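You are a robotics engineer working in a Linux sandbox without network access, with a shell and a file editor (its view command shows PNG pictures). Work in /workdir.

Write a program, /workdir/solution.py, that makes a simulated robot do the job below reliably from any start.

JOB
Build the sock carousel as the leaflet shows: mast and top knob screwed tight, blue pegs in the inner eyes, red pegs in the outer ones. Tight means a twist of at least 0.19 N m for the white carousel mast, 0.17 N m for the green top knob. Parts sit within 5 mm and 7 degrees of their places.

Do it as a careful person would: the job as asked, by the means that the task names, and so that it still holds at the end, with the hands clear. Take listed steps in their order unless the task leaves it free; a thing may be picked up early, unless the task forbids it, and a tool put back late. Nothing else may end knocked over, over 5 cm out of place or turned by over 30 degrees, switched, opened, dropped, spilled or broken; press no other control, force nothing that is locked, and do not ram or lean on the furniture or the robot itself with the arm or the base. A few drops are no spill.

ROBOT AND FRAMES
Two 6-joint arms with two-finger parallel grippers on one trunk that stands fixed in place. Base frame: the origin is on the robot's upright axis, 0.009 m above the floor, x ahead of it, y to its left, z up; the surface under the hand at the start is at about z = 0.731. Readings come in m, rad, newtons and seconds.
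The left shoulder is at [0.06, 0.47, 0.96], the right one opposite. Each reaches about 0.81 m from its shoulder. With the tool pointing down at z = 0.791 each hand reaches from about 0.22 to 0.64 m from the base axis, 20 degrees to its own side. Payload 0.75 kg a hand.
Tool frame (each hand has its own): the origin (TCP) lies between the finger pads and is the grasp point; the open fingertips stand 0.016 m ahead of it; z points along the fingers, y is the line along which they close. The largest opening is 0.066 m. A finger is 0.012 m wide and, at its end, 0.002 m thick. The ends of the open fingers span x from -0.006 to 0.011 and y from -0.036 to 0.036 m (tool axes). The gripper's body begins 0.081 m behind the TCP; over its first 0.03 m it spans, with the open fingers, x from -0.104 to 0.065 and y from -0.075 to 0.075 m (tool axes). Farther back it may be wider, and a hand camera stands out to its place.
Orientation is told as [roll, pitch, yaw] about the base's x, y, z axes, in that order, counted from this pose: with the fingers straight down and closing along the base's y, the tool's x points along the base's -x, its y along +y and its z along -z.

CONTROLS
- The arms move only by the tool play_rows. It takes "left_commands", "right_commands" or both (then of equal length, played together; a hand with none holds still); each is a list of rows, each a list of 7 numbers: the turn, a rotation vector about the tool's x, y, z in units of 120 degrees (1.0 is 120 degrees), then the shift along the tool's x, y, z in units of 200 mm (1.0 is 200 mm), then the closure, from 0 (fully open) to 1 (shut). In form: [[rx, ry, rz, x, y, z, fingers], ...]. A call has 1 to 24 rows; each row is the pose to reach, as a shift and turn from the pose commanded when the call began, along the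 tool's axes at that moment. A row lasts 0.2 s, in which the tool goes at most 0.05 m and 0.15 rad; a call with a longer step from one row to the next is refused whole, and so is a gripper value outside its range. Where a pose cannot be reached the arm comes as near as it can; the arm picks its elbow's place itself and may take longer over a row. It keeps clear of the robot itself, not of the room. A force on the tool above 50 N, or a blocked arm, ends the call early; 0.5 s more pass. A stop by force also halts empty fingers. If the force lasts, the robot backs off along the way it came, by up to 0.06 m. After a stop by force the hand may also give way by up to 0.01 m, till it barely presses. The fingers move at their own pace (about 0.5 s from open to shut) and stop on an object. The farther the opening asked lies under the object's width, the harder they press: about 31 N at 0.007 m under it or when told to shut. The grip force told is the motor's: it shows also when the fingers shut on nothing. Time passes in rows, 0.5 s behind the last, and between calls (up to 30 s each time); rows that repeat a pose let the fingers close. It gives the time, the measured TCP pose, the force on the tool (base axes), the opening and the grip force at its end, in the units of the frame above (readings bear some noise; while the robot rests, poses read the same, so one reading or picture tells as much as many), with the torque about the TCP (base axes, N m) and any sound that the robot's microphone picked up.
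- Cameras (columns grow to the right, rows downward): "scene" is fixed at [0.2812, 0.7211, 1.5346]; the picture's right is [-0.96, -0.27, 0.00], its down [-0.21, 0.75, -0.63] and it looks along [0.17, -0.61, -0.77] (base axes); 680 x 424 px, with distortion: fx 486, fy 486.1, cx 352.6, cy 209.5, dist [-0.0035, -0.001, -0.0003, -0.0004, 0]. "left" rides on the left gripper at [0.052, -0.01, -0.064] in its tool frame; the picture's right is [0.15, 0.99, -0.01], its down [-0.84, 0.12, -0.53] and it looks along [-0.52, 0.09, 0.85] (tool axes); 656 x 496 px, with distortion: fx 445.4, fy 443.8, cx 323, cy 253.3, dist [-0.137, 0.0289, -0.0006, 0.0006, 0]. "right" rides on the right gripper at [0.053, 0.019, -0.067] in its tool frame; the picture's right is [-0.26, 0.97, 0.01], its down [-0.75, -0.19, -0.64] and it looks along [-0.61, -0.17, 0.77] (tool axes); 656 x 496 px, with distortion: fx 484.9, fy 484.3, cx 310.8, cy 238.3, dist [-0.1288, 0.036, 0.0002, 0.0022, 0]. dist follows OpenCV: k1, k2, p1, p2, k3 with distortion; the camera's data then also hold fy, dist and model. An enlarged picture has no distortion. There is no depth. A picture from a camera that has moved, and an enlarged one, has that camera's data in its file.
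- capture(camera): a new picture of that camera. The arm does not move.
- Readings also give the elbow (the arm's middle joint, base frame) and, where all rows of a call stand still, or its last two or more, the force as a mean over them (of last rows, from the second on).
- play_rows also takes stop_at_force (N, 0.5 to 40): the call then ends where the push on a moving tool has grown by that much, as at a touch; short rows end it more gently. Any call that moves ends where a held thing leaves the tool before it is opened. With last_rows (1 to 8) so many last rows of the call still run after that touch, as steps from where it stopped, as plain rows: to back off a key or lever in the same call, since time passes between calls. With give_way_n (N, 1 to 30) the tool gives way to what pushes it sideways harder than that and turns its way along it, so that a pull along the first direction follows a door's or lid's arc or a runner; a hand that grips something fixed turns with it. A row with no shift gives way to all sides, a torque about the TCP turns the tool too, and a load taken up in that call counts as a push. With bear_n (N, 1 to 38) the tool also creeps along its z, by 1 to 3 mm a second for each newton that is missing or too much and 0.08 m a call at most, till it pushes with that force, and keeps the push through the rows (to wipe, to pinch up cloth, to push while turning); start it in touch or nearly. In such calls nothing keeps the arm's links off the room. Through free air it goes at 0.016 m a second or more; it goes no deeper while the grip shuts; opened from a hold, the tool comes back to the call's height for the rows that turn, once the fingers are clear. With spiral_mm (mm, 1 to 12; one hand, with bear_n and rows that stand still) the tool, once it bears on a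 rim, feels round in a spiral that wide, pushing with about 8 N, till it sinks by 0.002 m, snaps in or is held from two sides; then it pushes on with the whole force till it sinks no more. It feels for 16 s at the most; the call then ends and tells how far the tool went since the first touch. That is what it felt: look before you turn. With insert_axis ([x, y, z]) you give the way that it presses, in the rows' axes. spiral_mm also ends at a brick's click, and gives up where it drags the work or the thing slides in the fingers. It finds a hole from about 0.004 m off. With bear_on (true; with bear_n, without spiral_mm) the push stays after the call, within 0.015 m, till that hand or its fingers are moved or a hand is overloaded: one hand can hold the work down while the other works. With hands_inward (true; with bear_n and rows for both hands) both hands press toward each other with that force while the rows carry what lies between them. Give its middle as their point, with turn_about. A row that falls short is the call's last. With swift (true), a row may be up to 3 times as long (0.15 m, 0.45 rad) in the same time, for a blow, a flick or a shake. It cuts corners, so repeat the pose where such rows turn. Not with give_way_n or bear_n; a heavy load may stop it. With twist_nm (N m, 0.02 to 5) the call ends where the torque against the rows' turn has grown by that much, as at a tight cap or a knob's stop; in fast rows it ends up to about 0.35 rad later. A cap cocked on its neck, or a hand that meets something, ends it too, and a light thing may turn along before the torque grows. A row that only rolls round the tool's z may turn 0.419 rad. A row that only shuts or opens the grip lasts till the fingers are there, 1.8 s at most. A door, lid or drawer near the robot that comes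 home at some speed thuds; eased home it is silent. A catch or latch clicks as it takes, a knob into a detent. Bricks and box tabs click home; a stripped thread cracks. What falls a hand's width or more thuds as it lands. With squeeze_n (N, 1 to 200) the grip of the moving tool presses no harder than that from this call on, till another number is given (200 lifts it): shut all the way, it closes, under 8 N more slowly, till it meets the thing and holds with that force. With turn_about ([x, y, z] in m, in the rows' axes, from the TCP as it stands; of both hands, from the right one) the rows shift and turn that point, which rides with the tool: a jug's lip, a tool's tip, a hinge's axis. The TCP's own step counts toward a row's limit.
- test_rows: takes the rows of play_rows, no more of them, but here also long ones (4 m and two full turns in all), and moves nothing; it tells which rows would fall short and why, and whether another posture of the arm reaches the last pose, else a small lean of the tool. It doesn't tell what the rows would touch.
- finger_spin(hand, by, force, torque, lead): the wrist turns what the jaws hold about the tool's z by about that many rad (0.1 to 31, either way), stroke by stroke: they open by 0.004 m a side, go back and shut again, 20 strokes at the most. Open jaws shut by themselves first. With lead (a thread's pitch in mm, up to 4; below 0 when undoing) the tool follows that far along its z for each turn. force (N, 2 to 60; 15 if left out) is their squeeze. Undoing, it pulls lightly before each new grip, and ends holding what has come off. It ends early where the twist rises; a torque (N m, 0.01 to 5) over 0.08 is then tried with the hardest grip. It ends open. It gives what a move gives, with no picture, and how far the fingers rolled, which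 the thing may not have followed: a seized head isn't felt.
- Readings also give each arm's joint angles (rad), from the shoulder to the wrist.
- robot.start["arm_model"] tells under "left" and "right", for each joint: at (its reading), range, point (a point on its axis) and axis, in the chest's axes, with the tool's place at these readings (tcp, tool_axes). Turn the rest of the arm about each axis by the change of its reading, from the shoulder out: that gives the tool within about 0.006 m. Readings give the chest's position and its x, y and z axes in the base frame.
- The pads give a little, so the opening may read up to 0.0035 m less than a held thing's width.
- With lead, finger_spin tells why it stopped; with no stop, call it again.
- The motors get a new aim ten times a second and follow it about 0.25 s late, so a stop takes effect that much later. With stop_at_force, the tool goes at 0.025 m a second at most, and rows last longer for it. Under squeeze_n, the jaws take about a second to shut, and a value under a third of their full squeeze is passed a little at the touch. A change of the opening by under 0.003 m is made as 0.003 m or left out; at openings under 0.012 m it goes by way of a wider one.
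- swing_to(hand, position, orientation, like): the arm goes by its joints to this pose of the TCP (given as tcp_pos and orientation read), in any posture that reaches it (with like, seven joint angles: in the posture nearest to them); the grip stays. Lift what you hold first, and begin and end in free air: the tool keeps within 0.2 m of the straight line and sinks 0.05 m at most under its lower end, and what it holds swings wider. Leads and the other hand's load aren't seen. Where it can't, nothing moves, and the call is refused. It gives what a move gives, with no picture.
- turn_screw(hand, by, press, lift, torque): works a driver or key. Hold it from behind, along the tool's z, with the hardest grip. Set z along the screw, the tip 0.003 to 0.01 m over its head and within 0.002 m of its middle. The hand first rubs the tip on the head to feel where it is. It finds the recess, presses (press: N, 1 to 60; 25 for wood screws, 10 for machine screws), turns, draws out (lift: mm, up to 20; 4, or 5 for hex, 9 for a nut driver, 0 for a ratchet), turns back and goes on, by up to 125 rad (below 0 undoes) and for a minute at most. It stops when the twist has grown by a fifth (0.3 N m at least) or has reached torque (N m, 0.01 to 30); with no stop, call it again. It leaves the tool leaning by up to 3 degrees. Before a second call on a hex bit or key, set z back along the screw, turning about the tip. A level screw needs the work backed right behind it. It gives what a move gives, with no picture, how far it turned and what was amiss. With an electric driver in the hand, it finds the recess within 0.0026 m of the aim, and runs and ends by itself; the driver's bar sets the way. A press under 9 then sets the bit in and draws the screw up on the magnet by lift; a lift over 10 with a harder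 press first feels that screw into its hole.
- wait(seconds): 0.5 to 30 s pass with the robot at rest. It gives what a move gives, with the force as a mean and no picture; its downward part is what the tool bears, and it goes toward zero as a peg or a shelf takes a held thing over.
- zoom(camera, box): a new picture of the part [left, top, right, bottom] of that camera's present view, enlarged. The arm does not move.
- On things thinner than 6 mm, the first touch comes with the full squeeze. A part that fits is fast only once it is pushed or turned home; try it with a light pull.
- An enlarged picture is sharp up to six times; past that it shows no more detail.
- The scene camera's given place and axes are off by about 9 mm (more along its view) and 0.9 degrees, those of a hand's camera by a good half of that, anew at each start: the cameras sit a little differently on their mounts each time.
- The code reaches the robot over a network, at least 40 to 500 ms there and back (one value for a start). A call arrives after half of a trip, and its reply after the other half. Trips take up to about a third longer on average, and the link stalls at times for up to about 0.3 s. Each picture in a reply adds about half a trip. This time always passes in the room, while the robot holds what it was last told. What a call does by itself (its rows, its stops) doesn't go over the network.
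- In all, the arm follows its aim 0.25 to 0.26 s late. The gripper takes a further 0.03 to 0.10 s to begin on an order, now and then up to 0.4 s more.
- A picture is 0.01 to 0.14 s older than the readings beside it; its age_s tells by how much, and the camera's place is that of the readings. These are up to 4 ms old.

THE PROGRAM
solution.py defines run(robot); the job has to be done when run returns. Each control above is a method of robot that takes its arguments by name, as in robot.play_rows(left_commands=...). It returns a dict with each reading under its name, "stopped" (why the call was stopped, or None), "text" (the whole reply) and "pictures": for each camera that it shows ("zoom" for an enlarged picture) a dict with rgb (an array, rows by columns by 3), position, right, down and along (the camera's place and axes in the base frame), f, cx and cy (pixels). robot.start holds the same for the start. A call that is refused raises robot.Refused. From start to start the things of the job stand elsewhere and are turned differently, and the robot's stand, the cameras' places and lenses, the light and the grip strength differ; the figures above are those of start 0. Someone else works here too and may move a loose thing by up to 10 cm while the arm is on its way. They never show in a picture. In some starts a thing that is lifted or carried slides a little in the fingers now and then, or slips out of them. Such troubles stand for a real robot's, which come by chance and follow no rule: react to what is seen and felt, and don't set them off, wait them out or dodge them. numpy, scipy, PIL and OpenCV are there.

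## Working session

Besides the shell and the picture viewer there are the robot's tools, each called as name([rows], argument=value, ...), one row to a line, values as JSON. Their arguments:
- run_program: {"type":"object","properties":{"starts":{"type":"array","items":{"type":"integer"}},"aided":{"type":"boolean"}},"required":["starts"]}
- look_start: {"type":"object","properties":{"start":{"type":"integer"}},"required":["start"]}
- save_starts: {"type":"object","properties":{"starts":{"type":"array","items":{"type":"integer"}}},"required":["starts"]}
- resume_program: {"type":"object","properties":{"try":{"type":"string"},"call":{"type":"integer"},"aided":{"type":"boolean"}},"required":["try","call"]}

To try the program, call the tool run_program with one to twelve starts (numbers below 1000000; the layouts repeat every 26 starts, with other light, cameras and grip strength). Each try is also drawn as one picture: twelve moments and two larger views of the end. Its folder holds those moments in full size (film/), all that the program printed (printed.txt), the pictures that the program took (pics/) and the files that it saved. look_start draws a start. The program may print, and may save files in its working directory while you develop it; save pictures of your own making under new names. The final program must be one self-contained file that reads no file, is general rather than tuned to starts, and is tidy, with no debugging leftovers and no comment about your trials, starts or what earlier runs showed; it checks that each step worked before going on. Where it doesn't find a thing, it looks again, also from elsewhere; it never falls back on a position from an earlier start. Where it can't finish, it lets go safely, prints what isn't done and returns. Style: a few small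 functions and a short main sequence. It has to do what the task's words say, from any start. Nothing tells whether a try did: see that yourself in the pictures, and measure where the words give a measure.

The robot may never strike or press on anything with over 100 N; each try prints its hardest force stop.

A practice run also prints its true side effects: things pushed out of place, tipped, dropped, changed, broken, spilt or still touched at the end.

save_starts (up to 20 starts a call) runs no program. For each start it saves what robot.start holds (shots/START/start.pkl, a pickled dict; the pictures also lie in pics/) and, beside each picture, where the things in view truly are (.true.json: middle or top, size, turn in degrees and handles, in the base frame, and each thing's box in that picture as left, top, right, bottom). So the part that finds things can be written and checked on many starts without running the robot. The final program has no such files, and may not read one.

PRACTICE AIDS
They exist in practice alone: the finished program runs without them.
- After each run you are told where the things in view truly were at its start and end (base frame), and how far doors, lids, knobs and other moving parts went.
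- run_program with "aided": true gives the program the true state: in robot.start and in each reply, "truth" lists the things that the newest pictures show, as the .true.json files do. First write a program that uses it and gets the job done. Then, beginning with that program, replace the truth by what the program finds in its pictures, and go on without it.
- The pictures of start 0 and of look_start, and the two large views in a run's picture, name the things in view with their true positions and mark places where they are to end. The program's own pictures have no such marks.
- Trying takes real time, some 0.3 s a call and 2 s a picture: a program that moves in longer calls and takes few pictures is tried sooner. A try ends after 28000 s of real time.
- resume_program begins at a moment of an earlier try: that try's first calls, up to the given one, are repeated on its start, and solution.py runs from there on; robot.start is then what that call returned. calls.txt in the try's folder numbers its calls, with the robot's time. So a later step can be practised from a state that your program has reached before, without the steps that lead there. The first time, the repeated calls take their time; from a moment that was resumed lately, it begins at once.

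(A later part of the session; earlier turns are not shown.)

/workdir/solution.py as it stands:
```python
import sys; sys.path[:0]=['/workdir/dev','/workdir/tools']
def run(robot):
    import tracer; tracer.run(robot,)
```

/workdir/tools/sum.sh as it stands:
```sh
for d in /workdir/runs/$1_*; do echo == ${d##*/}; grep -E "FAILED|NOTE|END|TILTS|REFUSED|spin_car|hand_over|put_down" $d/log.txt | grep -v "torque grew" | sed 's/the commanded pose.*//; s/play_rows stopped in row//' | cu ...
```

```bash
cd /workdir && cat src/65_plan.py src/70_act.py
```

```text
# ---------------------------------------------------------------- planning how a part gets to its seat

Seat = namedtuple("Seat", "base pose")
Move = namedtuple("Move", "cost hand body pose width")
NO_MOVE = Move(np.inf, None, None, None, None)
LIFT, STAND_OFF, HOVER, PLAY = 90 * MM, 60 * MM, 25 * MM, 12 * MM
HAND_OVER = 12


def cheapest(moves):
    return min(moves, key=lambda move: move.cost, default=NO_MOVE)


def spun_like(pose, model, keyed):
    """The pose; unless it is keyed, turned about its axis to come nearest to the model."""
    apart = pose[:3, :3].T @ model[:3, :3]
    return pose if keyed else pose @ turn(Z, np.arctan2(apart[1, 0] - apart[0, 1], apart[0, 0] + apart[1, 1]))


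def sits_in(part, pose, rise=0.0):
    """Whether the part has that pose, or stands about the rise over it."""
    apart = inv(pose) @ part.place(SYMMETRY[part.shape])
    apart = apart[norm(rotvec(apart), axis=1).argmin()]
    miss = apply(apart, part.shape.core) - part.shape.core
    askew = norm(rotvec(apart)) if part.shape is ARM else angle_between(apart[:3, 2], Z)
    return norm(miss[:2]) < 4 * MM and -5 * MM < miss[2] < 3.5 * MM + 1.5 * rise and askew < (7 + rise / MM) * DEG


def resting_pose(seat, step, part):
    """The pose nearest to its present one in which the part rests in the seat."""
    poses = seat.base.place(seat.pose @ shift(step.rise * Z) @ SYMMETRY[part.shape])
    return spun_like(poses[np.argmax(poses[:, :3, 2] @ part.axis)], part.pose, keyed=part.shape is ARM)


def entry(seat, step, part):
    """The seat's mouth or, once the part has sunk past it, the point under it at the part's height."""
    mouth = seat.base.place(seat.pose @ shift((step.rise + step.depth) * Z))[:3, 3]
    return np.r_[mouth[:2], min(mouth[2], part.core[2])]


def free_seats(bench, step):
    return [Seat(base, pose) for base in bench.built if base.shape is step.base for pose in step.seats
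            if not any(sits_in(part, base.place(pose), step.rise) for part in of_kind(bench.built, step))]


def grip_poses(part, grip):
    return part.place(SYMMETRY[part.shape] @ grip.pose) @ shift(-PAD)


def plan_take(bench, hand, part, grip, lift=LIFT):
    poses, width = grip_poses(part, grip), grip.width * part.scale
    way = [poses @ shift(-STAND_OFF * k * Z) for k in (1, 0.4, 0)] + [shift(lift * k * Z) @ poses for k in (0.4, 1)]
    costs = effort(bench, hand, np.stack(way, -3), min(width + PLAY, OPEN)) + 3 * abs(poses[:, 2, 1]) + grip.cost
    return Move(costs.min(), hand, part, poses[costs.argmin()], width)


def seated_poses(bench, step, seat):
    """The poses that a part may have when it is let go. The hub is to face the hand that puts in the arms."""
    if step.shape is not HUB:
        return seat.base.place(seat.pose @ shift(step.rise * Z) @ SYMMETRY[step.shape])
    arms = [part.core for part in bench.loose if part.shape is ARM] or [seat.base.core]
    facing = heading(seat.base.point() - SHOULDER[bench.nearest_hand(np.mean(arms, 0)).side]) - seat.base.yaw
    return seat.base.place(seat.pose @ turn(Z, facing + sum(combinations(range(0, 360, 90), (-20, 0, 20))) * DEG))


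def plan_put(bench, hand, step, hold, width):
    moves = []
    for seat in free_seats(bench, step):
        poses = seated_poses(bench, step, seat) @ inv(hold)
        way = [shift(height * Z) @ poses for height in (step.depth + HOVER + 10 * MM, step.depth / 2, 0)]
        costs = effort(bench, hand, np.stack(way + [poses @ shift(-STAND_OFF * 0.7 * Z)], -3), min(width + PLAY * 0.7, OPEN))
        costs += 1.5 * ramp(bench.within_table(seat.base.place(seat.pose)[:3, 3]), 0.03, 0)
        moves.append(Move(costs.min(), hand, seat, poses[costs.argmin()], width))
    return cheapest(moves)


def cost_of_putting(bench, hand, step, part, grip):
    hold = inv(grip_poses(part, grip)[0]) @ part.pose
    return min(plan_put(bench, hand, step, hold, grip.width * part.scale).cost, HAND_OVER)


def plan_transfer(bench, step):
    """The best way to take one of the step's parts such that it can also be put on."""
    best = NO_MOVE
    for grip, hand in itertools.product(sorted(GRIPS[step.shape], key=lambda grip: grip.cost), bench.hands):
        take = cheapest(plan_take(bench, hand, part, grip) for part in of_kind(bench.loose, step) if grip.cost < best.cost)
        if take.cost < best.cost:
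            best = cheapest([best, take._replace(cost=take.cost + cost_of_putting(bench, hand, step, take.body, grip))])
    return best


def plan_hand_over(bench, giver, step):
    """Where the giver is to hold its load, and how the other hand is to take it there."""
    taker, part, before = bench.other(giver), giver.load, (giver.goal, giver.load.pose)
    places = random.uniform([0.25, -0.2, bench.height + 0.12], [0.55, 0.2, bench.height + 0.38], (4000, 3))
    poses = frame(Rotation.from_quat(random.normal(size=(4000, 4))).as_matrix(), places)
    costs = effort(bench, giver, np.stack([poses, poses @ shift(-STAND_OFF * Z)], 1), OPEN)
    costs += 9 * ramp(room_at(bench, giver, apply(poses @ giver.hold, part.shape.around[:30]), planning=True).min(1), 0.04, 0.02)
    costs += 3 * ramp(bench.within_table(places), 0.1, 0) + random.uniform(0, 1, len(poses))
    ways = [grip._replace(cost=grip.cost + cost_of_putting(bench, taker, step, part, grip)) for grip in GRIPS[part.shape]]
    best, offer = NO_MOVE, None
    for k in costs.argsort()[:min(40, np.sum(costs < 5))]:
        giver.goal, part.pose = inverse(giver.side, poses[k]), poses[k] @ giver.hold
        take = cheapest(plan_take(bench, taker, part, grip, lift=0) for grip in ways if grip.cost < best.cost)
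        if take.cost < best.cost:
            best, offer = take, poses[k]
    giver.goal, part.pose = before
    if offer is None:
        raise Failed("the part cannot be brought to a seat")
    return offer, best


def best_spin(bench, plan):
    """The angle by which to turn the carousel first, if that makes the planned move much easier."""
    costs = {0: plan().cost}
    if costs[0] > 1.6 and any(part.shape is ARM for part in bench.built):
        for angle in np.array([-135, -90, -45, 45, 90, 135, 180]) * DEG:
            spin = about(bench.foot.point(), turn(Z, angle))
            costs[angle] = 0.8 + 0.1 * abs(angle) + 0.1 * plan_spin(bench, angle).cost
            displace(bench.built, spin)
            costs[angle] += plan().cost
            displace(bench.built, inv(spin))
    return min(costs, key=costs.get)


def arc(bench, angle, count):
    return about(bench.foot.point(), turn(Z, angle * np.r_[0, eased(count)]))


def plan_lead(bench, parts, ways, motions):
    """The best of these ways to grip one of these parts of the carousel and lead it through the motions."""
    moves, motions = [], np.r_[motions, shift(40 * MM * Z) @ motions[-1:]]
    for hand, part, grip in itertools.product(bench.empty_hands(), parts, ways):
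        poses, width = grip_poses(part, grip), grip.width * part.scale
        costs = effort(bench, hand, np.stack([poses @ shift(-STAND_OFF * Z), poses], 1), width + PLAY) + grip.cost
        costs += effort(bench, hand, motions @ poses[:, None], width + PLAY, bench.built)
        moves.append(Move(costs.min(), hand, part, poses[costs.argmin()], width))
    return cheapest(moves)


def plan_spin(bench, angle):
    return plan_lead(bench, [part for part in bench.built if part.shape is ARM], SPIN_GRIPS, arc(bench, angle, 9))


def free_floor(bench, *but):
    """For each cell, how far it is from the table's edge and from all that stands there."""
    points, taken = np.dstack([CELLS, np.full(GRID, bench.height)]), bench.table < 0
    for body in bench.bodies(*but):
        taken |= np.minimum(body.distance(points), body.distance(points + 8 * MM * Z)) < 0
    return VOXEL * ndimage.distance_transform_edt(~taken)


def plan_put_down(bench, hand):
    """The tool's pose with its load at rest on a free spot of the table."""
    part, room = hand.load, free_floor(bench, hand.load)
    rests = turn(Z, random.uniform(0, 7, 5000)) @ random.choice(list(tippings(part)), 5000)
    lowest = apply(rests, part.shape.edges[::20, 0] * part.scale)[..., 2].min(1)
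    cells = random.choice(np.argwhere(room > 0.035), 5000)
    poses = shift(np.c_[CORNER + VOXEL * cells, bench.height - lowest]) @ rests @ inv(hand.hold)
    costs = effort(bench, hand, np.stack([shift(LIFT * Z) @ poses, poses, poses @ shift(-STAND_OFF * Z)], 1), OPEN)
    costs += 3 * ramp(look_up(room, cells), 0.1, 0.035) + 5 * abs(poses[:, 1, 3]) - 3 * rests[:, 2, 2] ** 99
    if costs.min() == np.inf:
        raise Failed("there is no place to put the part down")
    return poses[costs.argmin()]


def best_stand(bench):
    """The way to slide the foot so that one hand stands upright over it and the other reaches it too, and the gain."""
    foot, ways = bench.foot, np.dstack([CELLS - bench.foot.point()[:2], np.zeros(GRID)])
    room = free_floor(bench, *bench.built) - FOOT.high[0] * foot.scale
    on_the_way = look_up(room, cells_of(np.linspace(foot.point()[:2], CELLS, 12) - CORNER))
    near, far = np.sort([norm(CELLS - shoulder[:2], axis=2) for shoulder in SHOULDER.values()], 0)
    costs = (np.maximum(near - 0.49, 0) / 0.04) ** 2 + (np.maximum(far - 0.57, 0) / 0.07) ** 2 + norm(ways, axis=2)
    costs += 2 * ramp(room, 25 * MM, 5 * MM) ** 2 + 100 * (on_the_way.min(0) < np.minimum(on_the_way[0] - VOXEL, 8 * MM))
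    gain = look_up(costs, cells_of(foot.point()[:2] - CORNER)) - costs.min()
    return ways[np.unravel_index(costs.argmin(), GRID)], gain


# ---------------------------------------------------------------- handling the parts

def approach(bench, move):
    """Brings the open fingers round the body, which is measured anew on the way."""
    if move.cost == np.inf:
        raise Failed("no hand can get at the part")
    hand, body, planned = move.hand, move.body, move.body.pose
    hand.opening = min(move.width + PLAY, OPEN)
    go_to(bench, hand, move.pose @ shift(-STAND_OFF * Z))
    for back in (25 * MM, 0):
        with contextlib.suppress(Failed if body is bench.other(hand).load else ()):
            (locate_carousel if body in bench.built else locate)(bench, body, [hand.capture()])
        goal = spun_like(body.pose, planned, keyed=body.shape in (HUB, ARM)) @ inv(planned) @ move.pose
        if not back:
            hand.settle(goal @ shift(-24 * MM * Z), 0.6 * MM + 0.1 * (hand.opening - move.width), PAD)
        hand.slide(goal @ shift(-back * Z))
    if not hand.settle(goal, 1.2 * MM, PAD):
        raise Failed("something is in the fingers' way")


def shut_on(hand, width, squeeze=200):
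    hand.grip(0, squeeze_n=squeeze)
    if not -6 * MM < hand.gap - width < 3 * MM:
        raise Failed("the fingers did not close on the part")


def let_go(hand):
    """Opens the fingers a little and draws them back."""
    hand.load = None
    hand.press(0)
    hand.grip(hand.gap + PLAY)
    hand.slide(hand.tool @ shift(-STAND_OFF * 0.7 * Z))


def check_load(bench, hand):
    """Measures how the part lies in the fingers, where it mostly swings about their line; returns the picture."""
    picture, part = hand.capture(), hand.load
    swing = 0.025 + 0.05 * abs(hand.hold[1, :3]) + 0.5 * Z * (part.shape is PEG)
    locate(bench, part, [picture], apply(hand.tool, PAD), (*swing, 1.5 * MM, 1.5 * MM, 1.5 * MM, 0))
    hand.hold = inv(hand.tool) @ part.pose
    return picture


def watch_load(bench, hand, point):
    """Pictures by the other hand, shifted so that both hands agree on where the part is gripped."""
    pictures = look_around(bench, bench.other(hand), point, 2, 55 * DEG)
    check_load(bench, hand)
    locate(bench, hand.load, pictures, apply(hand.tool, PAD))
    mismatch = shift(apply(hand.tool, PAD) - apply(hand.load.pose @ inv(hand.hold), PAD))
    for picture in pictures:
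        picture.camera = mismatch @ picture.camera
        displace(picture.covers, mismatch)
    displace([hand.load], mismatch)
    hand.hold = inv(hand.tool) @ hand.load.pose
    return pictures


def measure_seat(bench, move, step):
    """Measures the held part and the seat in the same pictures; returns the seat as seen."""
    hand, seat = move.hand, move.body
    pictures = [check_load(bench, hand)]
    point = entry(seat, step, hand.load)
    if not shows_well(bench, pictures[0], seat.base, point):
        pictures = watch_load(bench, hand, point)
    return seat._replace(base=locate_carousel(bench, seat.base, pictures))


def has_entered(bench, move, step, left):
    """In doubt it goes by the height left to the hand. A peg is never drawn back: it would pull the carousel over."""
    try:
        seat, part = measure_seat(bench, move, step), move.hand.load
    except Failed:
        return left < 3 * MM or step.shape is PEG
    aside, left = norm(part.to_local(entry(seat, step, part))[:2]), (part.pose - resting_pose(seat, step, part))[2, 3]
    return aside < np.clip(0.3 * step.depth, 3.5 * MM, 8 * MM) and left < max(3.5 * MM, 0.45 * step.depth)


def take(bench, move):
    hand = move.hand
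    approach(bench, move)
    hold = inv(hand.tool) @ move.body.pose
    shut_on(hand, move.width)
    hand.load, hand.hold, hand.width = move.body, hold, move.width


def pick_up(bench, move):
    take(bench, move)
    bench.loose.remove(move.body)
    move.hand.slide(shift(LIFT * Z) @ move.hand.tool)
    check_load(bench, move.hand)


def hand_over(bench, giver, step):
    offer, move = plan_hand_over(bench, giver, step)
    go_to(bench, giver, offer)
    giver.load.pose = offer @ giver.hold
    take(bench, move)
    let_go(giver)
    check_load(bench, move.hand)


def lower(hand, goal):
    """Goes down to the goal in short steps for as long as nothing stops it; returns the height left."""
    left = hand.tool[2, 3] - goal[2, 3]
    while left > 0.8 * MM:
        hand.slide(shift(max(left - 11 * MM, -1.5 * MM) * Z) @ goal, 6 * MM)
        before, left = left, hand.tool[2, 3] - goal[2, 3]
        if before - left < 0.8 * MM:
            break
    return left


def line_up(bench, move, step, nudge):
    """Holds the part just over its seat; returns the tool's pose with the part in it."""
    hand, part = move.hand, move.hand.load
    for tolerance in (3, 3, 3.5, 4, 5, 6):
        goal = shift(nudge) @ resting_pose(measure_seat(bench, move, step), step, part) @ inv(hand.hold)
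        above, tip = shift((step.depth * part.scale + 4 * MM) * Z) @ goal, hand.hold[:3, 3]
        miss = apply(above, tip) - apply(hand.tool, tip)
        if norm(miss) < tolerance * MM and norm(rotvec(inv(above) @ hand.tool)) < tolerance * DEG:
            hand.settle(above, 0.7 * MM, tip)
            return goal
        if norm(miss[:2]) > 6 * MM:
            hand.slide(shift(max(-miss[2], 0) * Z) @ above)
        hand.slide(above)
        if not hand.settle(above, 1.8 * MM, tip):
            break
    raise Failed("the part would not line up with its seat")


def look_back(bench, hand, step, part):
    """Checks a part that has just been let go; in doubt it looks from two more sides."""
    seat, picture = bench.not_home[part], hand.capture()
    in_sight = all(shows_well(bench, picture, body, part.core) for body in (part, seat.base))
    if not (in_sight and is_in_seat(bench, step, seat, part, [picture]) or look_into(bench, step, seat, part)):
        raise Failed("the part did not stay in its seat")


def choose_seat(bench, hand, step):
    """The move that puts the hand's load on; where there is none, the other hand takes the load over."""
    for _ in range(3):
        move = turn_to_suit(bench, lambda: plan_put(bench, hand, step, hand.hold, hand.width))
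        if move.cost < np.inf:
            return move
        hand_over(bench, hand, step)
        hand = bench.other(hand)
    raise Failed("no seat is within reach")


def put_on(bench, move, step):
    hand, part, depth = move.hand, move.hand.load, step.depth * bench.foot.scale
    go_to(bench, hand, shift((depth + HOVER) * Z) @ move.pose)
    for nudge in np.array([0 * X, 0 * X, X, -X, Y, -Y]) * 1.8 * MM:
        goal = line_up(bench, move, step, apply(turn(Z, heading(move.pose[:3, 1]) + np.pi / 2), nudge))
        if has_entered(bench, move, step, lower(hand, goal)):
            break
        hand.slide(shift((depth + 8 * MM) * Z) @ goal)
    else:
        raise Failed("the part would not go in")
    part.pose = resting_pose(move.body, step, part)
    bench.build_in(part, move.body)
    let_go(hand)
    look_back(bench, hand, step, part)


def put_down(bench, hand):
    pose = plan_put_down(bench, hand)
    go_to(bench, hand, shift(LIFT * Z) @ pose)
    lower(hand, pose)
    hand.load.pose = hand.tool @ hand.hold
    bench.loose.append(hand.load)
    let_go(hand)


def spin_carousel(bench, angle):
    move = plan_spin(bench, angle)
    hand = move.hand
    approach(bench, move)
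    hand.grip(move.width + 3 * MM)
    spins = arc(bench, angle, 4 + int(abs(angle) / 0.07))
    arrived = hand.follow(inverse(hand.side, spins @ hand.tool))
    displace(bench.built, spins[-1])
    let_go(hand)
    locate_carousel(bench, move.body, [hand.capture()])
    if not arrived:
        raise Failed("the carousel would not turn")


def turn_to_suit(bench, plan):
    """Turns the carousel where that helps the move much; returns the move."""
    angle = best_spin(bench, plan)
    if angle:
        spin_carousel(bench, angle)
    return plan()


def drag_foot(bench, move, way):
    hand, most = move.hand, np.array([0.2, 0.03, 0.03, 0.08, 0.1, 0.05])
    approach(bench, move)
    shut_on(hand, move.width)
    for goal in inverse(hand.side, shift(np.outer(np.r_[eased(3 + int(norm(way) / 0.015)), 1, 1], way)) @ hand.tool):
        before = hand.tool
        hand.follow(np.linspace(hand.goal, goal, 4)[1:])
        if hand.gap < move.width - 7 * MM:
            break
        hand.trim = np.clip(hand.trim + 0.6 * (goal - hand.joints), -most, most)
        displace(bench.built, shift((hand.tool - before)[:3, 3] * [1, 1, 0]))
    let_go(hand)
    locate_carousel(bench, bench.foot, [hand.capture()])


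def bring_foot_in_reach(bench):
    for _ in range(3):
        way, gain = best_stand(bench)
        move = plan_lead(bench, [bench.foot], DRAG_GRIPS, shift(np.outer([0, 0.5, 1], way))) if gain > 0.6 else NO_MOVE
        if move.cost < np.inf:
            drag_foot(bench, move, way)


# ---------------------------------------------------------------- screwing and pressing home

SCREW_GRIPS = {MAST: (133, 34 * MM), KNOB: (12, 29 * MM)}
PITCH, STROKE, TIGHT = 1.25 * MM, 5.4, 0.36
ROLL, DROOP = np.eye(6)[5], 7 * DEG


def screw_pose(hand, part, roll):
    centre = part.point(z=SCREW_GRIPS[part.shape][0]) + PAD * Z
    return shift(centre) @ turn(Z, heading(centre - SHOULDER[hand.side])) @ frame(DOWN) @ turn(Z, roll)


def regrip(bench, hand, part, roll, squeeze):
    """Rolls the open hand back, centres it on the part and grips again."""
    width = SCREW_GRIPS[part.shape][1] * part.scale
    hand.press(0)
    hand.grip(width + PLAY)
    hand.follow([hand.goal + ROLL * share * (roll - hand.goal[5]) for share in np.linspace(0, 1, 4)])
    hand.anchor()
    hand.settle(screw_pose(hand, locate_carousel(bench, part, [hand.capture()]), roll), 0.8 * MM, PAD * Z)
    hand.press(0)
    shut_on(hand, width, squeeze)


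def run_down(hand):
    """One light stroke; returns whether the part still ran freely."""
    hand.press(11)
    return hand.follow(hand.goal + np.outer(np.linspace(0, STROKE, 41)[1:], ROLL), twist_nm=0.12)


def pull_tight(hand):
    """Bears down, so that the foot does not turn along, and twists in small steps; returns whether it got tight."""
    hand.press(24)
    for q in hand.goal + np.outer(np.arange(1, 50) * 0.015, ROLL):
        hand.follow([q] * 3)
        if hand.read("ft_torque")[2] > TIGHT:
            return True
    return False


def screw_home(bench, part):
    bring_foot_in_reach(bench)
    hand, seat = bench.nearest_hand(bench.foot.point()), bench.not_home[part]
    approach(bench, Move(0, hand, part, screw_pose(hand, part, -STROKE / 2), SCREW_GRIPS[part.shape][1] * part.scale))
    for _ in range(16):
        regrip(bench, hand, part, -STROKE / 2, 16)
        ran_freely = run_down(hand)
        left = (part.pose - seat.base.place(seat.pose))[2, 3]
        displace([part], shift(-min(left, PITCH * (hand.joints[5] + STROKE / 2) / (2 * np.pi)) * Z))
        if not ran_freely:
            break
    regrip(bench, hand, part, -0.5, 200)
    is_tight = pull_tight(hand)
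    let_go(hand)
    hand.slide(shift(30 * MM * Z) @ hand.tool)
    if not is_tight or not sits_in(locate_carousel(bench, part, [hand.capture()]), seat.base.place(seat.pose)):
        raise Failed("the part did not screw down tight")


def push_along(hand, pose, way, most):
    """Pushes along a line through the pose; whenever the tool stops sinking it pushes harder, up to that force."""
    force = 3
    while force <= most and norm(hand.read("force")) < 43:
        left = (pose - hand.tool)[:3, 3] @ way
        if left < -32 * MM or not hand.press(force, way, shift(-left * way) @ pose):
            break
        force += 3 * (left - (pose - hand.tool)[:3, 3] @ way < 1.5 * MM)
    hand.press(0)


def press_home(bench, step, peg):
    """The eye grips the peg and its arm droops under the push, so the hand tilts along with it."""
    seat, forces = bench.not_home[peg], [27, 33, 36]
    droop = lambda: about(seat.base.point(z=8), turn(seat.base.pose[:3, 1], np.array([0, DROOP])))
    while not sits_in(peg, seat.base.place(seat.pose)):
        if not forces:
            raise Failed("the peg would not go home")
        move = turn_to_suit(bench, lambda: plan_lead(bench, [peg], PRESS_GRIPS, droop() @ shift(-15 * MM * Z)))
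        approach(bench, move)
        hand = move.hand
        home = spun_like(seat.base.place(seat.pose), peg.pose, keyed=False)
        level = home @ inv(peg.pose) @ hand.tool
        shut_on(hand, move.width)
        push_along(hand, droop()[1] @ level, -(droop()[1] @ home)[:3, 2], forces.pop(0))
        hand.grip(0, squeeze_n=8)
        hand.slide(level)
        peg.pose = home
        let_go(hand)
        look_back(bench, hand, step, peg)
```

```bash
cd /workdir && cat src/90_main.py
```

```text
# ---------------------------------------------------------------- the job

def is_done(bench, step):
    return len(of_kind(bench.built, step)) == COUNT[step.shape] and not of_kind(bench.not_home, step)


def fetch(bench, step):
    """Picks up a part for this step; returns the hand that holds it."""
    if step.shape is MAST:
        bring_foot_in_reach(bench)
    for part in of_kind(bench.loose, step):
        if part.share < (0.45 if part.upright else 1):
            inspect(bench, part)
    move = turn_to_suit(bench, lambda: plan_transfer(bench, step))
    pick_up(bench, move)
    return move.hand


def advance(bench, step):
    """Puts the step's next part on or, if that is done, brings it home."""
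    if not bench.not_home:
        return put_on(bench, choose_seat(bench, bench.holder() or fetch(bench, step), step), step)
    part = next(iter(bench.not_home))
    if step.shape is PEG:
        press_home(bench, step, part)
    elif step.shape in SCREW_GRIPS:
        screw_home(bench, part)
    part.pose = resting_pose(bench.not_home.pop(part), step._replace(rise=0), part)


def free_hands(bench, keep_load):
    for hand in bench.hands:
        if hand.holds():
            if not keep_load:
                put_down(bench, hand)
        elif hand.load or clearance(bench, hand, hand.joints, hand.gap) < 15 * MM:
            let_go(hand)


def persist(bench, action, *step):
    """Does it; after a setback in a step it frees the hands and looks at everything again, then it tries anew."""
    for bench.setbacks in range(7):
        try:
            if bench.setbacks and step:
                free_hands(bench, keep_load=bench.setbacks % 2 == 1)
                take_stock(bench, *step)
            return action(bench, *step)
        except bench.errors as error:
            reason = error
            print(f"Setback: {reason}")
    raise Failed(reason)


def raise_hands(bench):
    for hand in bench.hands:
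        hand.travel(np.linspace(hand.goal, hand.goal - [0, 0.25, 0, 0, 0, 0], 9))


def run(robot):
    bench = Bench(robot)
    try:
        raise_hands(bench)
        persist(bench, get_bearings)
        for step in STEPS:
            while not is_done(bench, step):
                persist(bench, advance, step)
    except bench.errors as error:
        print(f"Giving up: {error}. Not done: {', '.join(step.name for step in STEPS if not is_done(bench, step))}.")
        with contextlib.suppress(*bench.errors):
            free_hands(bench, keep_load=False)
    for hand in bench.hands:
        with contextlib.suppress(*bench.errors):
            park(bench, hand)
```

```bash
cd /workdir && cp -r src /tmp/src_042 && sh tools/sum.sh 042; cat tools/lg.sh tools/dev.sh; ls dev tools; cat dev/trace*.py | head -150
```

```text
== 042_start27
 414  701.3  spin_carousel 
 471  799.2  spin_carousel 
 525  906.1  spin_carousel 
1012 1654.9   NOTE  2 (right hand): the force on the tool passed its limit at 67 N (the readings are from after the stop); 
1179 1917.1  spin_carousel 
1251 2053.5   NOTE  2 (right hand): the force on the tool passed its limit at 68 N (the readings are from after the stop); 
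1260 2070.6 TILTS bcollar 0 ghub 0 warm 2 bpeg 4 rpeg 1 warm 2 bpeg 1 rpeg 1 warm 2 bpeg 6 rpeg 1 warm 2 bpeg 2 rpeg 3 wmast 0
1260 2070.6 END real 3199 cpu 335 rss 392
== 042_start28
 412  753.1  spin_carousel 
 829 1517.8  spin_carousel 
1016 1872.1  spin_carousel 
1096 2011.3  spin_carousel 
1169 2145.8  spin_carousel 
1245 2304.8 TILTS bcollar 0 ghub 0 warm 2 bpeg 2 rpeg 2 warm 2 bpeg 3 rpeg 3 warm 2 bpeg 2 rpeg 2 warm 2 bpeg 4 rpeg 2 wmast 0
1245 2304.8 END real 3451 cpu 433 rss 394
== 042_start29
  94  184.9   NOTE  3 (right hand): the arm was blocked; 
 140  262.2  FAILED in advance a part is not where it was
 184  343.7    FAILED in line_up a part is not where it was
 184  343.7  put_down 
 564 1034.2  NOTE  7 (left hand): the held thing left the tool; 
 564 1034.2  FAILED in advance the part slipped out of the fingers
1196 2173.4  spin_carousel 
1417 2538.3  spin_carousel 
1489 2666.4  spin_carousel 
1567 2818.1 TILTS bcollar 0 ghub 0 warm 2 bpeg 2 rpeg 6 warm 2 bpeg 3 rpeg 4 warm 2 bpeg 4 rpeg 5 warm 2 bpeg 2 rpeg 3 wmast 0
1567 2818.1 END real 3940 cpu 483 rss 398
== 042_start30
 429  741.8  spin_carousel 
1165 2063.5  spin_carousel 
1253 2244.4  spin_carousel 
1341 2422.1 TILTS bcollar 0 ghub 0 warm 2 bpeg 3 rpeg 6 warm 2 bpeg 1 rpeg 2 warm 2 bpeg 3 rpeg 8 warm 2 bpeg 2 rpeg 8 wmast 0
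1341 2422.1 END real 3667 cpu 408 rss 394
== 042_start32
 423  717.1  spin_carousel 
 448  760.0   NOTE  11 (left hand): the held thing left the tool; 
 448  760.0   FAILED in put_on the part slipped out of the fingers
 573 1010.2  spin_carousel 
 636 1152.0    NOTE play_rows heard: thud stopped in row 4 (left hand): the held thing left the tool; 
 636 1152.0    FAILED in lower the part slipped out of the fingers
 781 1455.3  hand_over 
1158 2040.8   FAILED in approach something is in the fingers' way
1161 2044.4  NOTE play_rows heard: thud
1286 2318.9   NOTE  11 (left hand): the force on the tool passed its limit at 50 N (the readings are from after the stop); 
1286 2318.9   FAILED in put_on the left arm was stopped: stopped in row 11 (left hand): the force on the tool passed its limit at 50 N (the readings are from after the stop); 
1287 2320.2  NOTE  4 (left hand): the force on the tool passed its limit at 50 N (the readings are from after the stop); 
1287 2320.2  FAILED in take_stock the left arm was stopped: stopped in row 4 (left hand): the force on the tool passed its limit at 50 N (the readings are from after the stop); 
1287 2320.2  put_down 
1503 2775.4   FAILED in approach no hand can get at the part
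1629 3041.3  FAILED in advance a part is not where it was
1630 3043.2  NOTE  5 (left hand): the force on the tool passed its limit at 50 N (the readings are from after the stop); 
1630 3043.2  FAILED in take_stock the left arm was stopped: stopped in row 5 (left hand): the force on the tool passed its limit at 50 N (the readings are from after the stop); 
1630 3043.2  put_down 
1631 3046.4   NOTE  10 (left hand): the force on the tool passed its limit at 50 N (the readings are from after the stop); 
1631 3046.4   FAILED in put_down the left arm was stopped: stopped in row 10 (left hand): the force on the tool passed its limit at 50 N (the readings are from after the stop); 
1632 3048.2  NOTE  6 (left hand): the force on the tool passed its limit at 50 N (the readings are from after the stop); 
1632 3048.2  FAILED in take_stock the left arm was stopped: stopped in row 6 (left hand): the force on the tool passed its limit at 50 N (the readings are from after the stop); 
1632 3048.2  put_down 
1633 3051.4   NOTE  10 (left hand): the force on the tool passed its limit at 50 N (the readings are from after the stop); 
1633 3051.4   FAILED in put_down the left arm was stopped: stopped in row 10 (left hand): the force on the tool passed its limit at 50 N (the readings are from after the stop); 
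1634 3053.1  NOTE  6 (left hand): the force on the tool passed its limit at 50 N (the readings are from after the stop); 
1634 3053.1  FAILED in take_stock the left arm was stopped: stopped in row 6 (left hand): the force on the tool passed its limit at 50 N (the readings are from after the stop); 
1634 3053.1  put_down 
1635 3055.6   NOTE  7 (left hand): the force on the tool passed its limit at 50 N (the readings are from after the stop); 
1635 3055.6   FAILED in put_down the left arm was stopped: stopped in row 7 (left hand): the force on the tool passed its limit at 50 N (the readings are from after the stop); 
1635 3055.6  put_down 
1636 3059.4   NOTE play_rows heard: thud, thud stopped in row 10 (left hand): the held thing left the tool; 
1636 3059.4   FAILED in put_down the part slipped out of the fingers
1637 3062.7 TILTS bcollar 17 ghub 18 warm 22 bpeg 13 warm 18 warm 18 bpeg 21 warm 20 bpeg 19 wmast 16
1637 3062.7 END real 3991 cpu 533 rss 394
== 042_start35
 351  699.4  NOTE  6 (left hand): the held thing left the tool; 
 351  699.4  FAILED in advance the part slipped out of the fingers
 503 1025.8  spin_carousel 
 550 1112.5  spin_carousel 
1304 2541.1  spin_carousel 
1393 2717.2 TILTS bcollar 0 ghub 0 warm 2 bpeg 2 rpeg 2 warm 2 bpeg 0 rpeg 5 warm 3 bpeg 3 rpeg 2 warm 2 bpeg 2 rpeg 3 wmast 0
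1393 2717.2 END real 3668 cpu 387 rss 395
== 042_start55
 184  385.4    FAILED in line_up the part would not line up with its seat
 491 1030.8  spin_carousel 
 870 1809.2  spin_carousel 
1096 2283.0  spin_carousel 
1167 2438.5  spin_carousel 
1237 2600.8 TILTS bcollar 0 ghub 0 warm 2 bpeg 1 rpeg 4 warm 2 bpeg 1 rpeg 3 warm 2 bpeg 2 rpeg 2 warm 2 bpeg 2 rpeg 2 wmast 0
1237 2600.8 END real 3591 cpu 389 rss 391
== 042_start64
 429  758.3  spin_carousel 
1138 1981.5  spin_carousel 
1211 2105.3 TILTS bcollar 0 ghub 0 warm 2 bpeg 2 rpeg 2 warm 2 bpeg 2 rpeg 3 warm 2 bpeg 1 rpeg 3 warm 2 bpeg 3 rpeg 3 wmast 0
1211 2105.3 END real 3068 cpu 341 rss 392
# lg.sh RUN_START from to
awk -v a=$2 -v b=$3 '$1>=a && $1<=b' /workdir/runs/$1/log.txt | cut -c1-${4:-180}
# tools/dev.sh "args of tracer.run"
cat > /workdir/solution.py <<EOF
import sys; sys.path[:0]=['/workdir/dev','/workdir/tools']
def run(robot):
    import tracer; tracer.run(robot,$1)
EOF
dev:
__pycache__
cal0.py
cks.py
dims.py
findtest.py
grav.py
hand0.py
insp.py
kin.py
lib.py
lib0.py
mess.py
mock.py
models.py
pegx.py
pushx.py
refail.py
selfx.py
sfm.py
tracer.py

tools:
__pycache__
dev.sh
ed.py
lg.sh
mont.py
pushes.py
sum.sh
truth.py
"development wrapper: logs to log.txt, overlays to fits/, checkpoints to ck/ ; resume via RESUME file lookup by time"
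import os,sys,time,pickle,glob,traceback
SRC=os.environ.get('SRC')
import lib; from lib import *
F=open('log.txt','w'); os.makedirs('fits',exist_ok=True); os.makedirs('ck',exist_ok=True)
class S: n=0; t=0; truth=[]; bench=None; depth=0; t0=time.time()
def log(*a): print('%4d %6.1f'%(S.n,S.t),' '*S.depth+' '.join(map(str,a)),file=F,flush=True)
class Proxy:
    def __init__(s,r): s._r=r; s.start=r.start; s.Refused=r.Refused
    def __getattr__(s,k):
        def f(**kw):
            S.n+=1
            try: r=getattr(s._r,k)(**kw)
            except s.Refused as e: log('REFUSED',k,str(e)[:300]); raise
            S.t=r.get('t',S.t)
            if k=='capture': S.truth=[t for t in r.get('truth',[]) if 'centre' in t]; TR[S.n]=S.truth
            else:
                ex=' '.join(l for l in r['text'].split('\n') if not l.startswith(('left','right','chest','t:','stops so far')))
                if r['stopped'] or 'heard' in ex or ex.strip(): log('NOTE',k,ex[:200] or r['stopped'])
            return r
        return f
def mm(v): return '('+' '.join('%.1f'%x for x in np.ravel(v)*1000)+')'
def dg(v): return '<'+' '.join('%.1f'%x for x in np.ravel(v)/DEG)+'>'
def wrapf(name,pre=None,post=None):
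    f=getattr(lib,name)
    def g(*a,**k):
        x=pre(*a,**k) if pre else ''
        if x is not None: log(name,x)
        S.depth+=1
        try: r=f(*a,**k)
        except Failed as e:
            if not hasattr(e,'seen'): e.seen=1; log('FAILED in',name,e)
            raise
        finally: S.depth-=1
        if post: log(name,'->',post(r,*a,**k))
        return r
    setattr(lib,name,g)
def terr(b):
    o=[true_body(t,b.scale) for t in S.truth if t['name'] in KINDS and KINDS[t['name']][:2]==(b.shape,b.colour)]
    if not o: return 'no truth' if S.truth else ''
    z=[v[2] for v in KINDS.values() if v[0] is b.shape][0]; x=(b.shape.low+b.shape.high)[0]/2/MM
    return 'err'+mm(min((b.point(x,0,z)-t.point(x,0,z) for t in o),key=norm))
_fit=lib.fit
def fit2(bodies,pics,others=(),*a,_f=None,**k):
    p0=bodies[0].pose.copy(); c0=bodies[0].core; m=(_f or _fit)(bodies,pics,others,*a,**k); b=bodies[0]
    if len(pics)<=3 and sname(b)!='?' and S.t>120:
        log('fit',sname(b)+('x%d'%len(bodies) if len(bodies)>1 else '')+('/%dp'%len(pics) if len(pics)>1 else ''),'%.2f'%getattr(m,'share',m),mm(b.core-c0),dg(rotvec(b.pose@inv(p0))),terr(b))
        for i,p in enumerate(pics):
            if not hasattr(p,'marks'): p.marks={}; p.fn='fits/%04d_%d.jpg'%(S.n,i)
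            p.marks[b.shape,len(bodies)>1]=np.vstack([p.project(x.to_world(x.shape.edges[outline(x,p,[*bodies,*others,*p.covers])[0][::2],0])) for x in bodies])
            im=p.rgb[...,::-1].copy()
            for (_,many),us in p.marks.items():
                for u in us: cv2.circle(im,tuple(np.round(u*16).astype(int).tolist()),12,(255,255,0) if many else (255,0,255),-1,cv2.LINE_AA,4)
            cv2.imwrite(p.fn,im)
    return m
lib.fit=fit2
_best=lib.best_fit
def best2(*a):
    lib.fit=_fit
    try: return fit2(*a,_f=_best)
    finally: lib.fit=fit2
lib.best_fit=best2
def mv(m):
    if m.cost==np.inf: return 'none'
    return '%s cost %.1f at %s tilt %.0f q%s'%(m.hand.side,m.cost,mm(m.pose[:3,3]),angle_between(m.pose[:3,2],-Z)/DEG,inverse(m.hand.side,m.pose))
def hs(h): return 'F%s T%s gap %.1f'%(h.read('force'),h.read('ft_torque'),h.gap*1000)
def stock(b): return 'foot %s scale %.3f '%(mm(b.foot.point()),b.foot.scale)+' '.join('%s%s/%.0f/%.2f'%(sname(x),mm(x.core),angle_between(x.axis,Z)/DEG,x.share) for x in b.loose)
wrapf('approach',lambda b,m:(sname(m.body) if m.body else '')+' '+mv(m),lambda r,b,m:hs(m.hand))
wrapf('shut_on',lambda *a:None,lambda r,h,w,*a:'w %.1f '%(w*1000)+hs(h))
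wrapf('line_up',lambda b,m,st,n:mv(m)+' nudge'+mm(n),lambda r,b,m,st,n:'off'+mm((m.hand.tool@m.hand.hold-r@m.hand.hold)[:3,3]))
wrapf('lower',lambda *a:None,lambda r,h,g:'left %.1f off%s %s '%(r*1000,mm((h.tool@h.hold-g@h.hold)[:3,3]),dg(rotvec(h.tool@inv(g))))+hs(h))
wrapf('has_entered',lambda *a:None,lambda r,*a:str(r))
wrapf('run_down',lambda *a:None,lambda r,h:'%s roll %.2f '%(r,h.joints[5])+hs(h))
wrapf('pull_tight',lambda *a:None,lambda r,h:'%s roll %.2f '%(r,h.joints[5])+hs(h))
wrapf('best_stand',lambda *a:None,lambda r,b:'%s -> %s gain %.2f'%(mm(b.foot.point()),mm(r[0]),r[1]))
wrapf('inspect',lambda b,p:sname(p)+mm(p.core),lambda r,b,p:mm(p.core)+str(p.axis)+terr(p))
for n in('get_bearings','take_stock'): wrapf(n,None,lambda r,b,*a:stock(b))
for n in('put_down','free_hands','spin_carousel','screw_home','press_home','put_on','hand_over','look_into','drag_foot','watch_load'):
    if hasattr(lib,n): wrapf(n)
def push2(h,pose,way,most,_f=lib.push_along):
    o=[]; p=h.press
    def g(f,*a): r=p(f,*a); o.append('%d/%.0f:%.1f'%(f,h.read('force')[2],1000*(pose-h.tool)[:3,3]@way)); g.d=(h.tool-pose)[:3,3] if f else g.d; return r
    h.press=g
    try: _f(h,pose,way,most)
    finally: del h.press
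    log('push',*o,mm(g.d))
lib.push_along=push2
wrapf('is_in_seat',lambda *a:None,lambda r,b,st,s,p,P:'%s rel%s tilt %.1f'%(r,mm(apply(inv(s.base.place(s.pose)),p.core)-p.shape.core*p.scale),angle_between(s.base.place(s.pose)[:3,2],p.axis)/DEG))
_settle=Hand.settle
def settle2(h,pose,tolerance=MM,point=0*Z):
    e=[]; f=h.follow; err=lambda:apply(h.tool,point)-apply(pose,point); e.append(err())
    def g(*a,**k): r=f(*a,**k); e.append(err()); SET.append((h.side,a[0][-1],h.trim.copy(),h.joints,inverse(h.side,h.aim)+h.offsets)); return r
    SET.append((h.side,None,None,h.joints,inverse(h.side,h.aim)+h.offsets))
    h.follow=g
    try: ok=_settle(h,pose,tolerance,point)
    finally: del h.follow
    if len(e)>4: log('settle %.1f'%(tolerance*1000),' '.join('%.1f'%(norm(x)*1000) for x in e),mm(e[-1]))
    return ok
SET=[]; Hand.settle=settle2
Bench.__getstate__=lambda s:{k:v for k,v in s.__dict__.items() if k!='errors'}
def ck(b,*a,**k):
    pickle.dump(b,open('ck/%.1f.pkl'%S.t,'wb')); return 'CKPT '+(a[-1].name if a and isinstance(a[-1],Step) else '')+' real %.0f'%(time.time()-S.t0)
wrapf('advance',ck)
_survey=lib.survey
def survey2(b):
    P=_survey(b)
    if b.built: pickle.dump((b,P),open('survey%04d.pkl'%S.n,'wb'))
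    return P
lib.survey=survey2
def keep(name):
    f=getattr(lib,name)
    def g(*a):
        poses=[(x,x.pose) for x in a[0].bodies()]
        try: return f(*a)
        except Failed:
            pickle.dump((name,a,poses,S.truth),open('fail%04d.pkl'%S.n,'wb')); raise
    setattr(lib,name,g)
for n in('locate','locate_carousel'): keep(n)
TR={}
def verdict():
    pickle.dump(TR,open('truths.pkl','wb'))
    log('TILTS',*['%s %.0f'%(t['name'][:1]+t['name'].split()[-1],t['tilt']) for t in S.truth if t['name'] in KINDS and t['centre'][2]>.85])
class Stop(Exception): pass
def run(robot,resume=None,upto=None,stop=99):
    _f=lib.free_hands; S.fails=0
    def fh(*a,**k):
        S.fails+=1
        if S.fails>=stop: raise Stop
        return _f(*a,**k)
    lib.free_hands=fh
    R=Proxy(robot); S.t=robot.start['t']
    if upto:
        _d=lib.is_done; lib.is_done=lambda b,st:_d(b,st) or [s.name for s in STEPS].index(st.name)>=upto
    try:
        if S.t>0:
            b=pickle.load(open(min(glob.glob('/workdir/%s/ck/*'%resume),key=lambda f:abs(float(f.split('/')[-1][:-4])-S.t)),'rb')); b.errors=(Failed,robot.Refused)
            rep=dict(robot.start) if 'left_orientation' in robot.start else b.hands[0].reply
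            for h in b.hands: h.robot=R; h.reply=rep
            Bench.__init__=lambda s,r:s.__dict__.update(b.__dict__)
            b.__dict__.setdefault('not_home',{})
            lib.get_bearings=lambda b:None; lib.raise_hands=lambda b:None
        lib.run(R)
    except Stop: pass
    except Exception: log(traceback.format_exc()); print(traceback.format_exc()[-600:])
    verdict()
    import resource; log('END real %.0f cpu %.0f rss %d'%(time.time()-S.t0,time.process_time(),resource.getrusage(0).ru_maxrss/1024))
```

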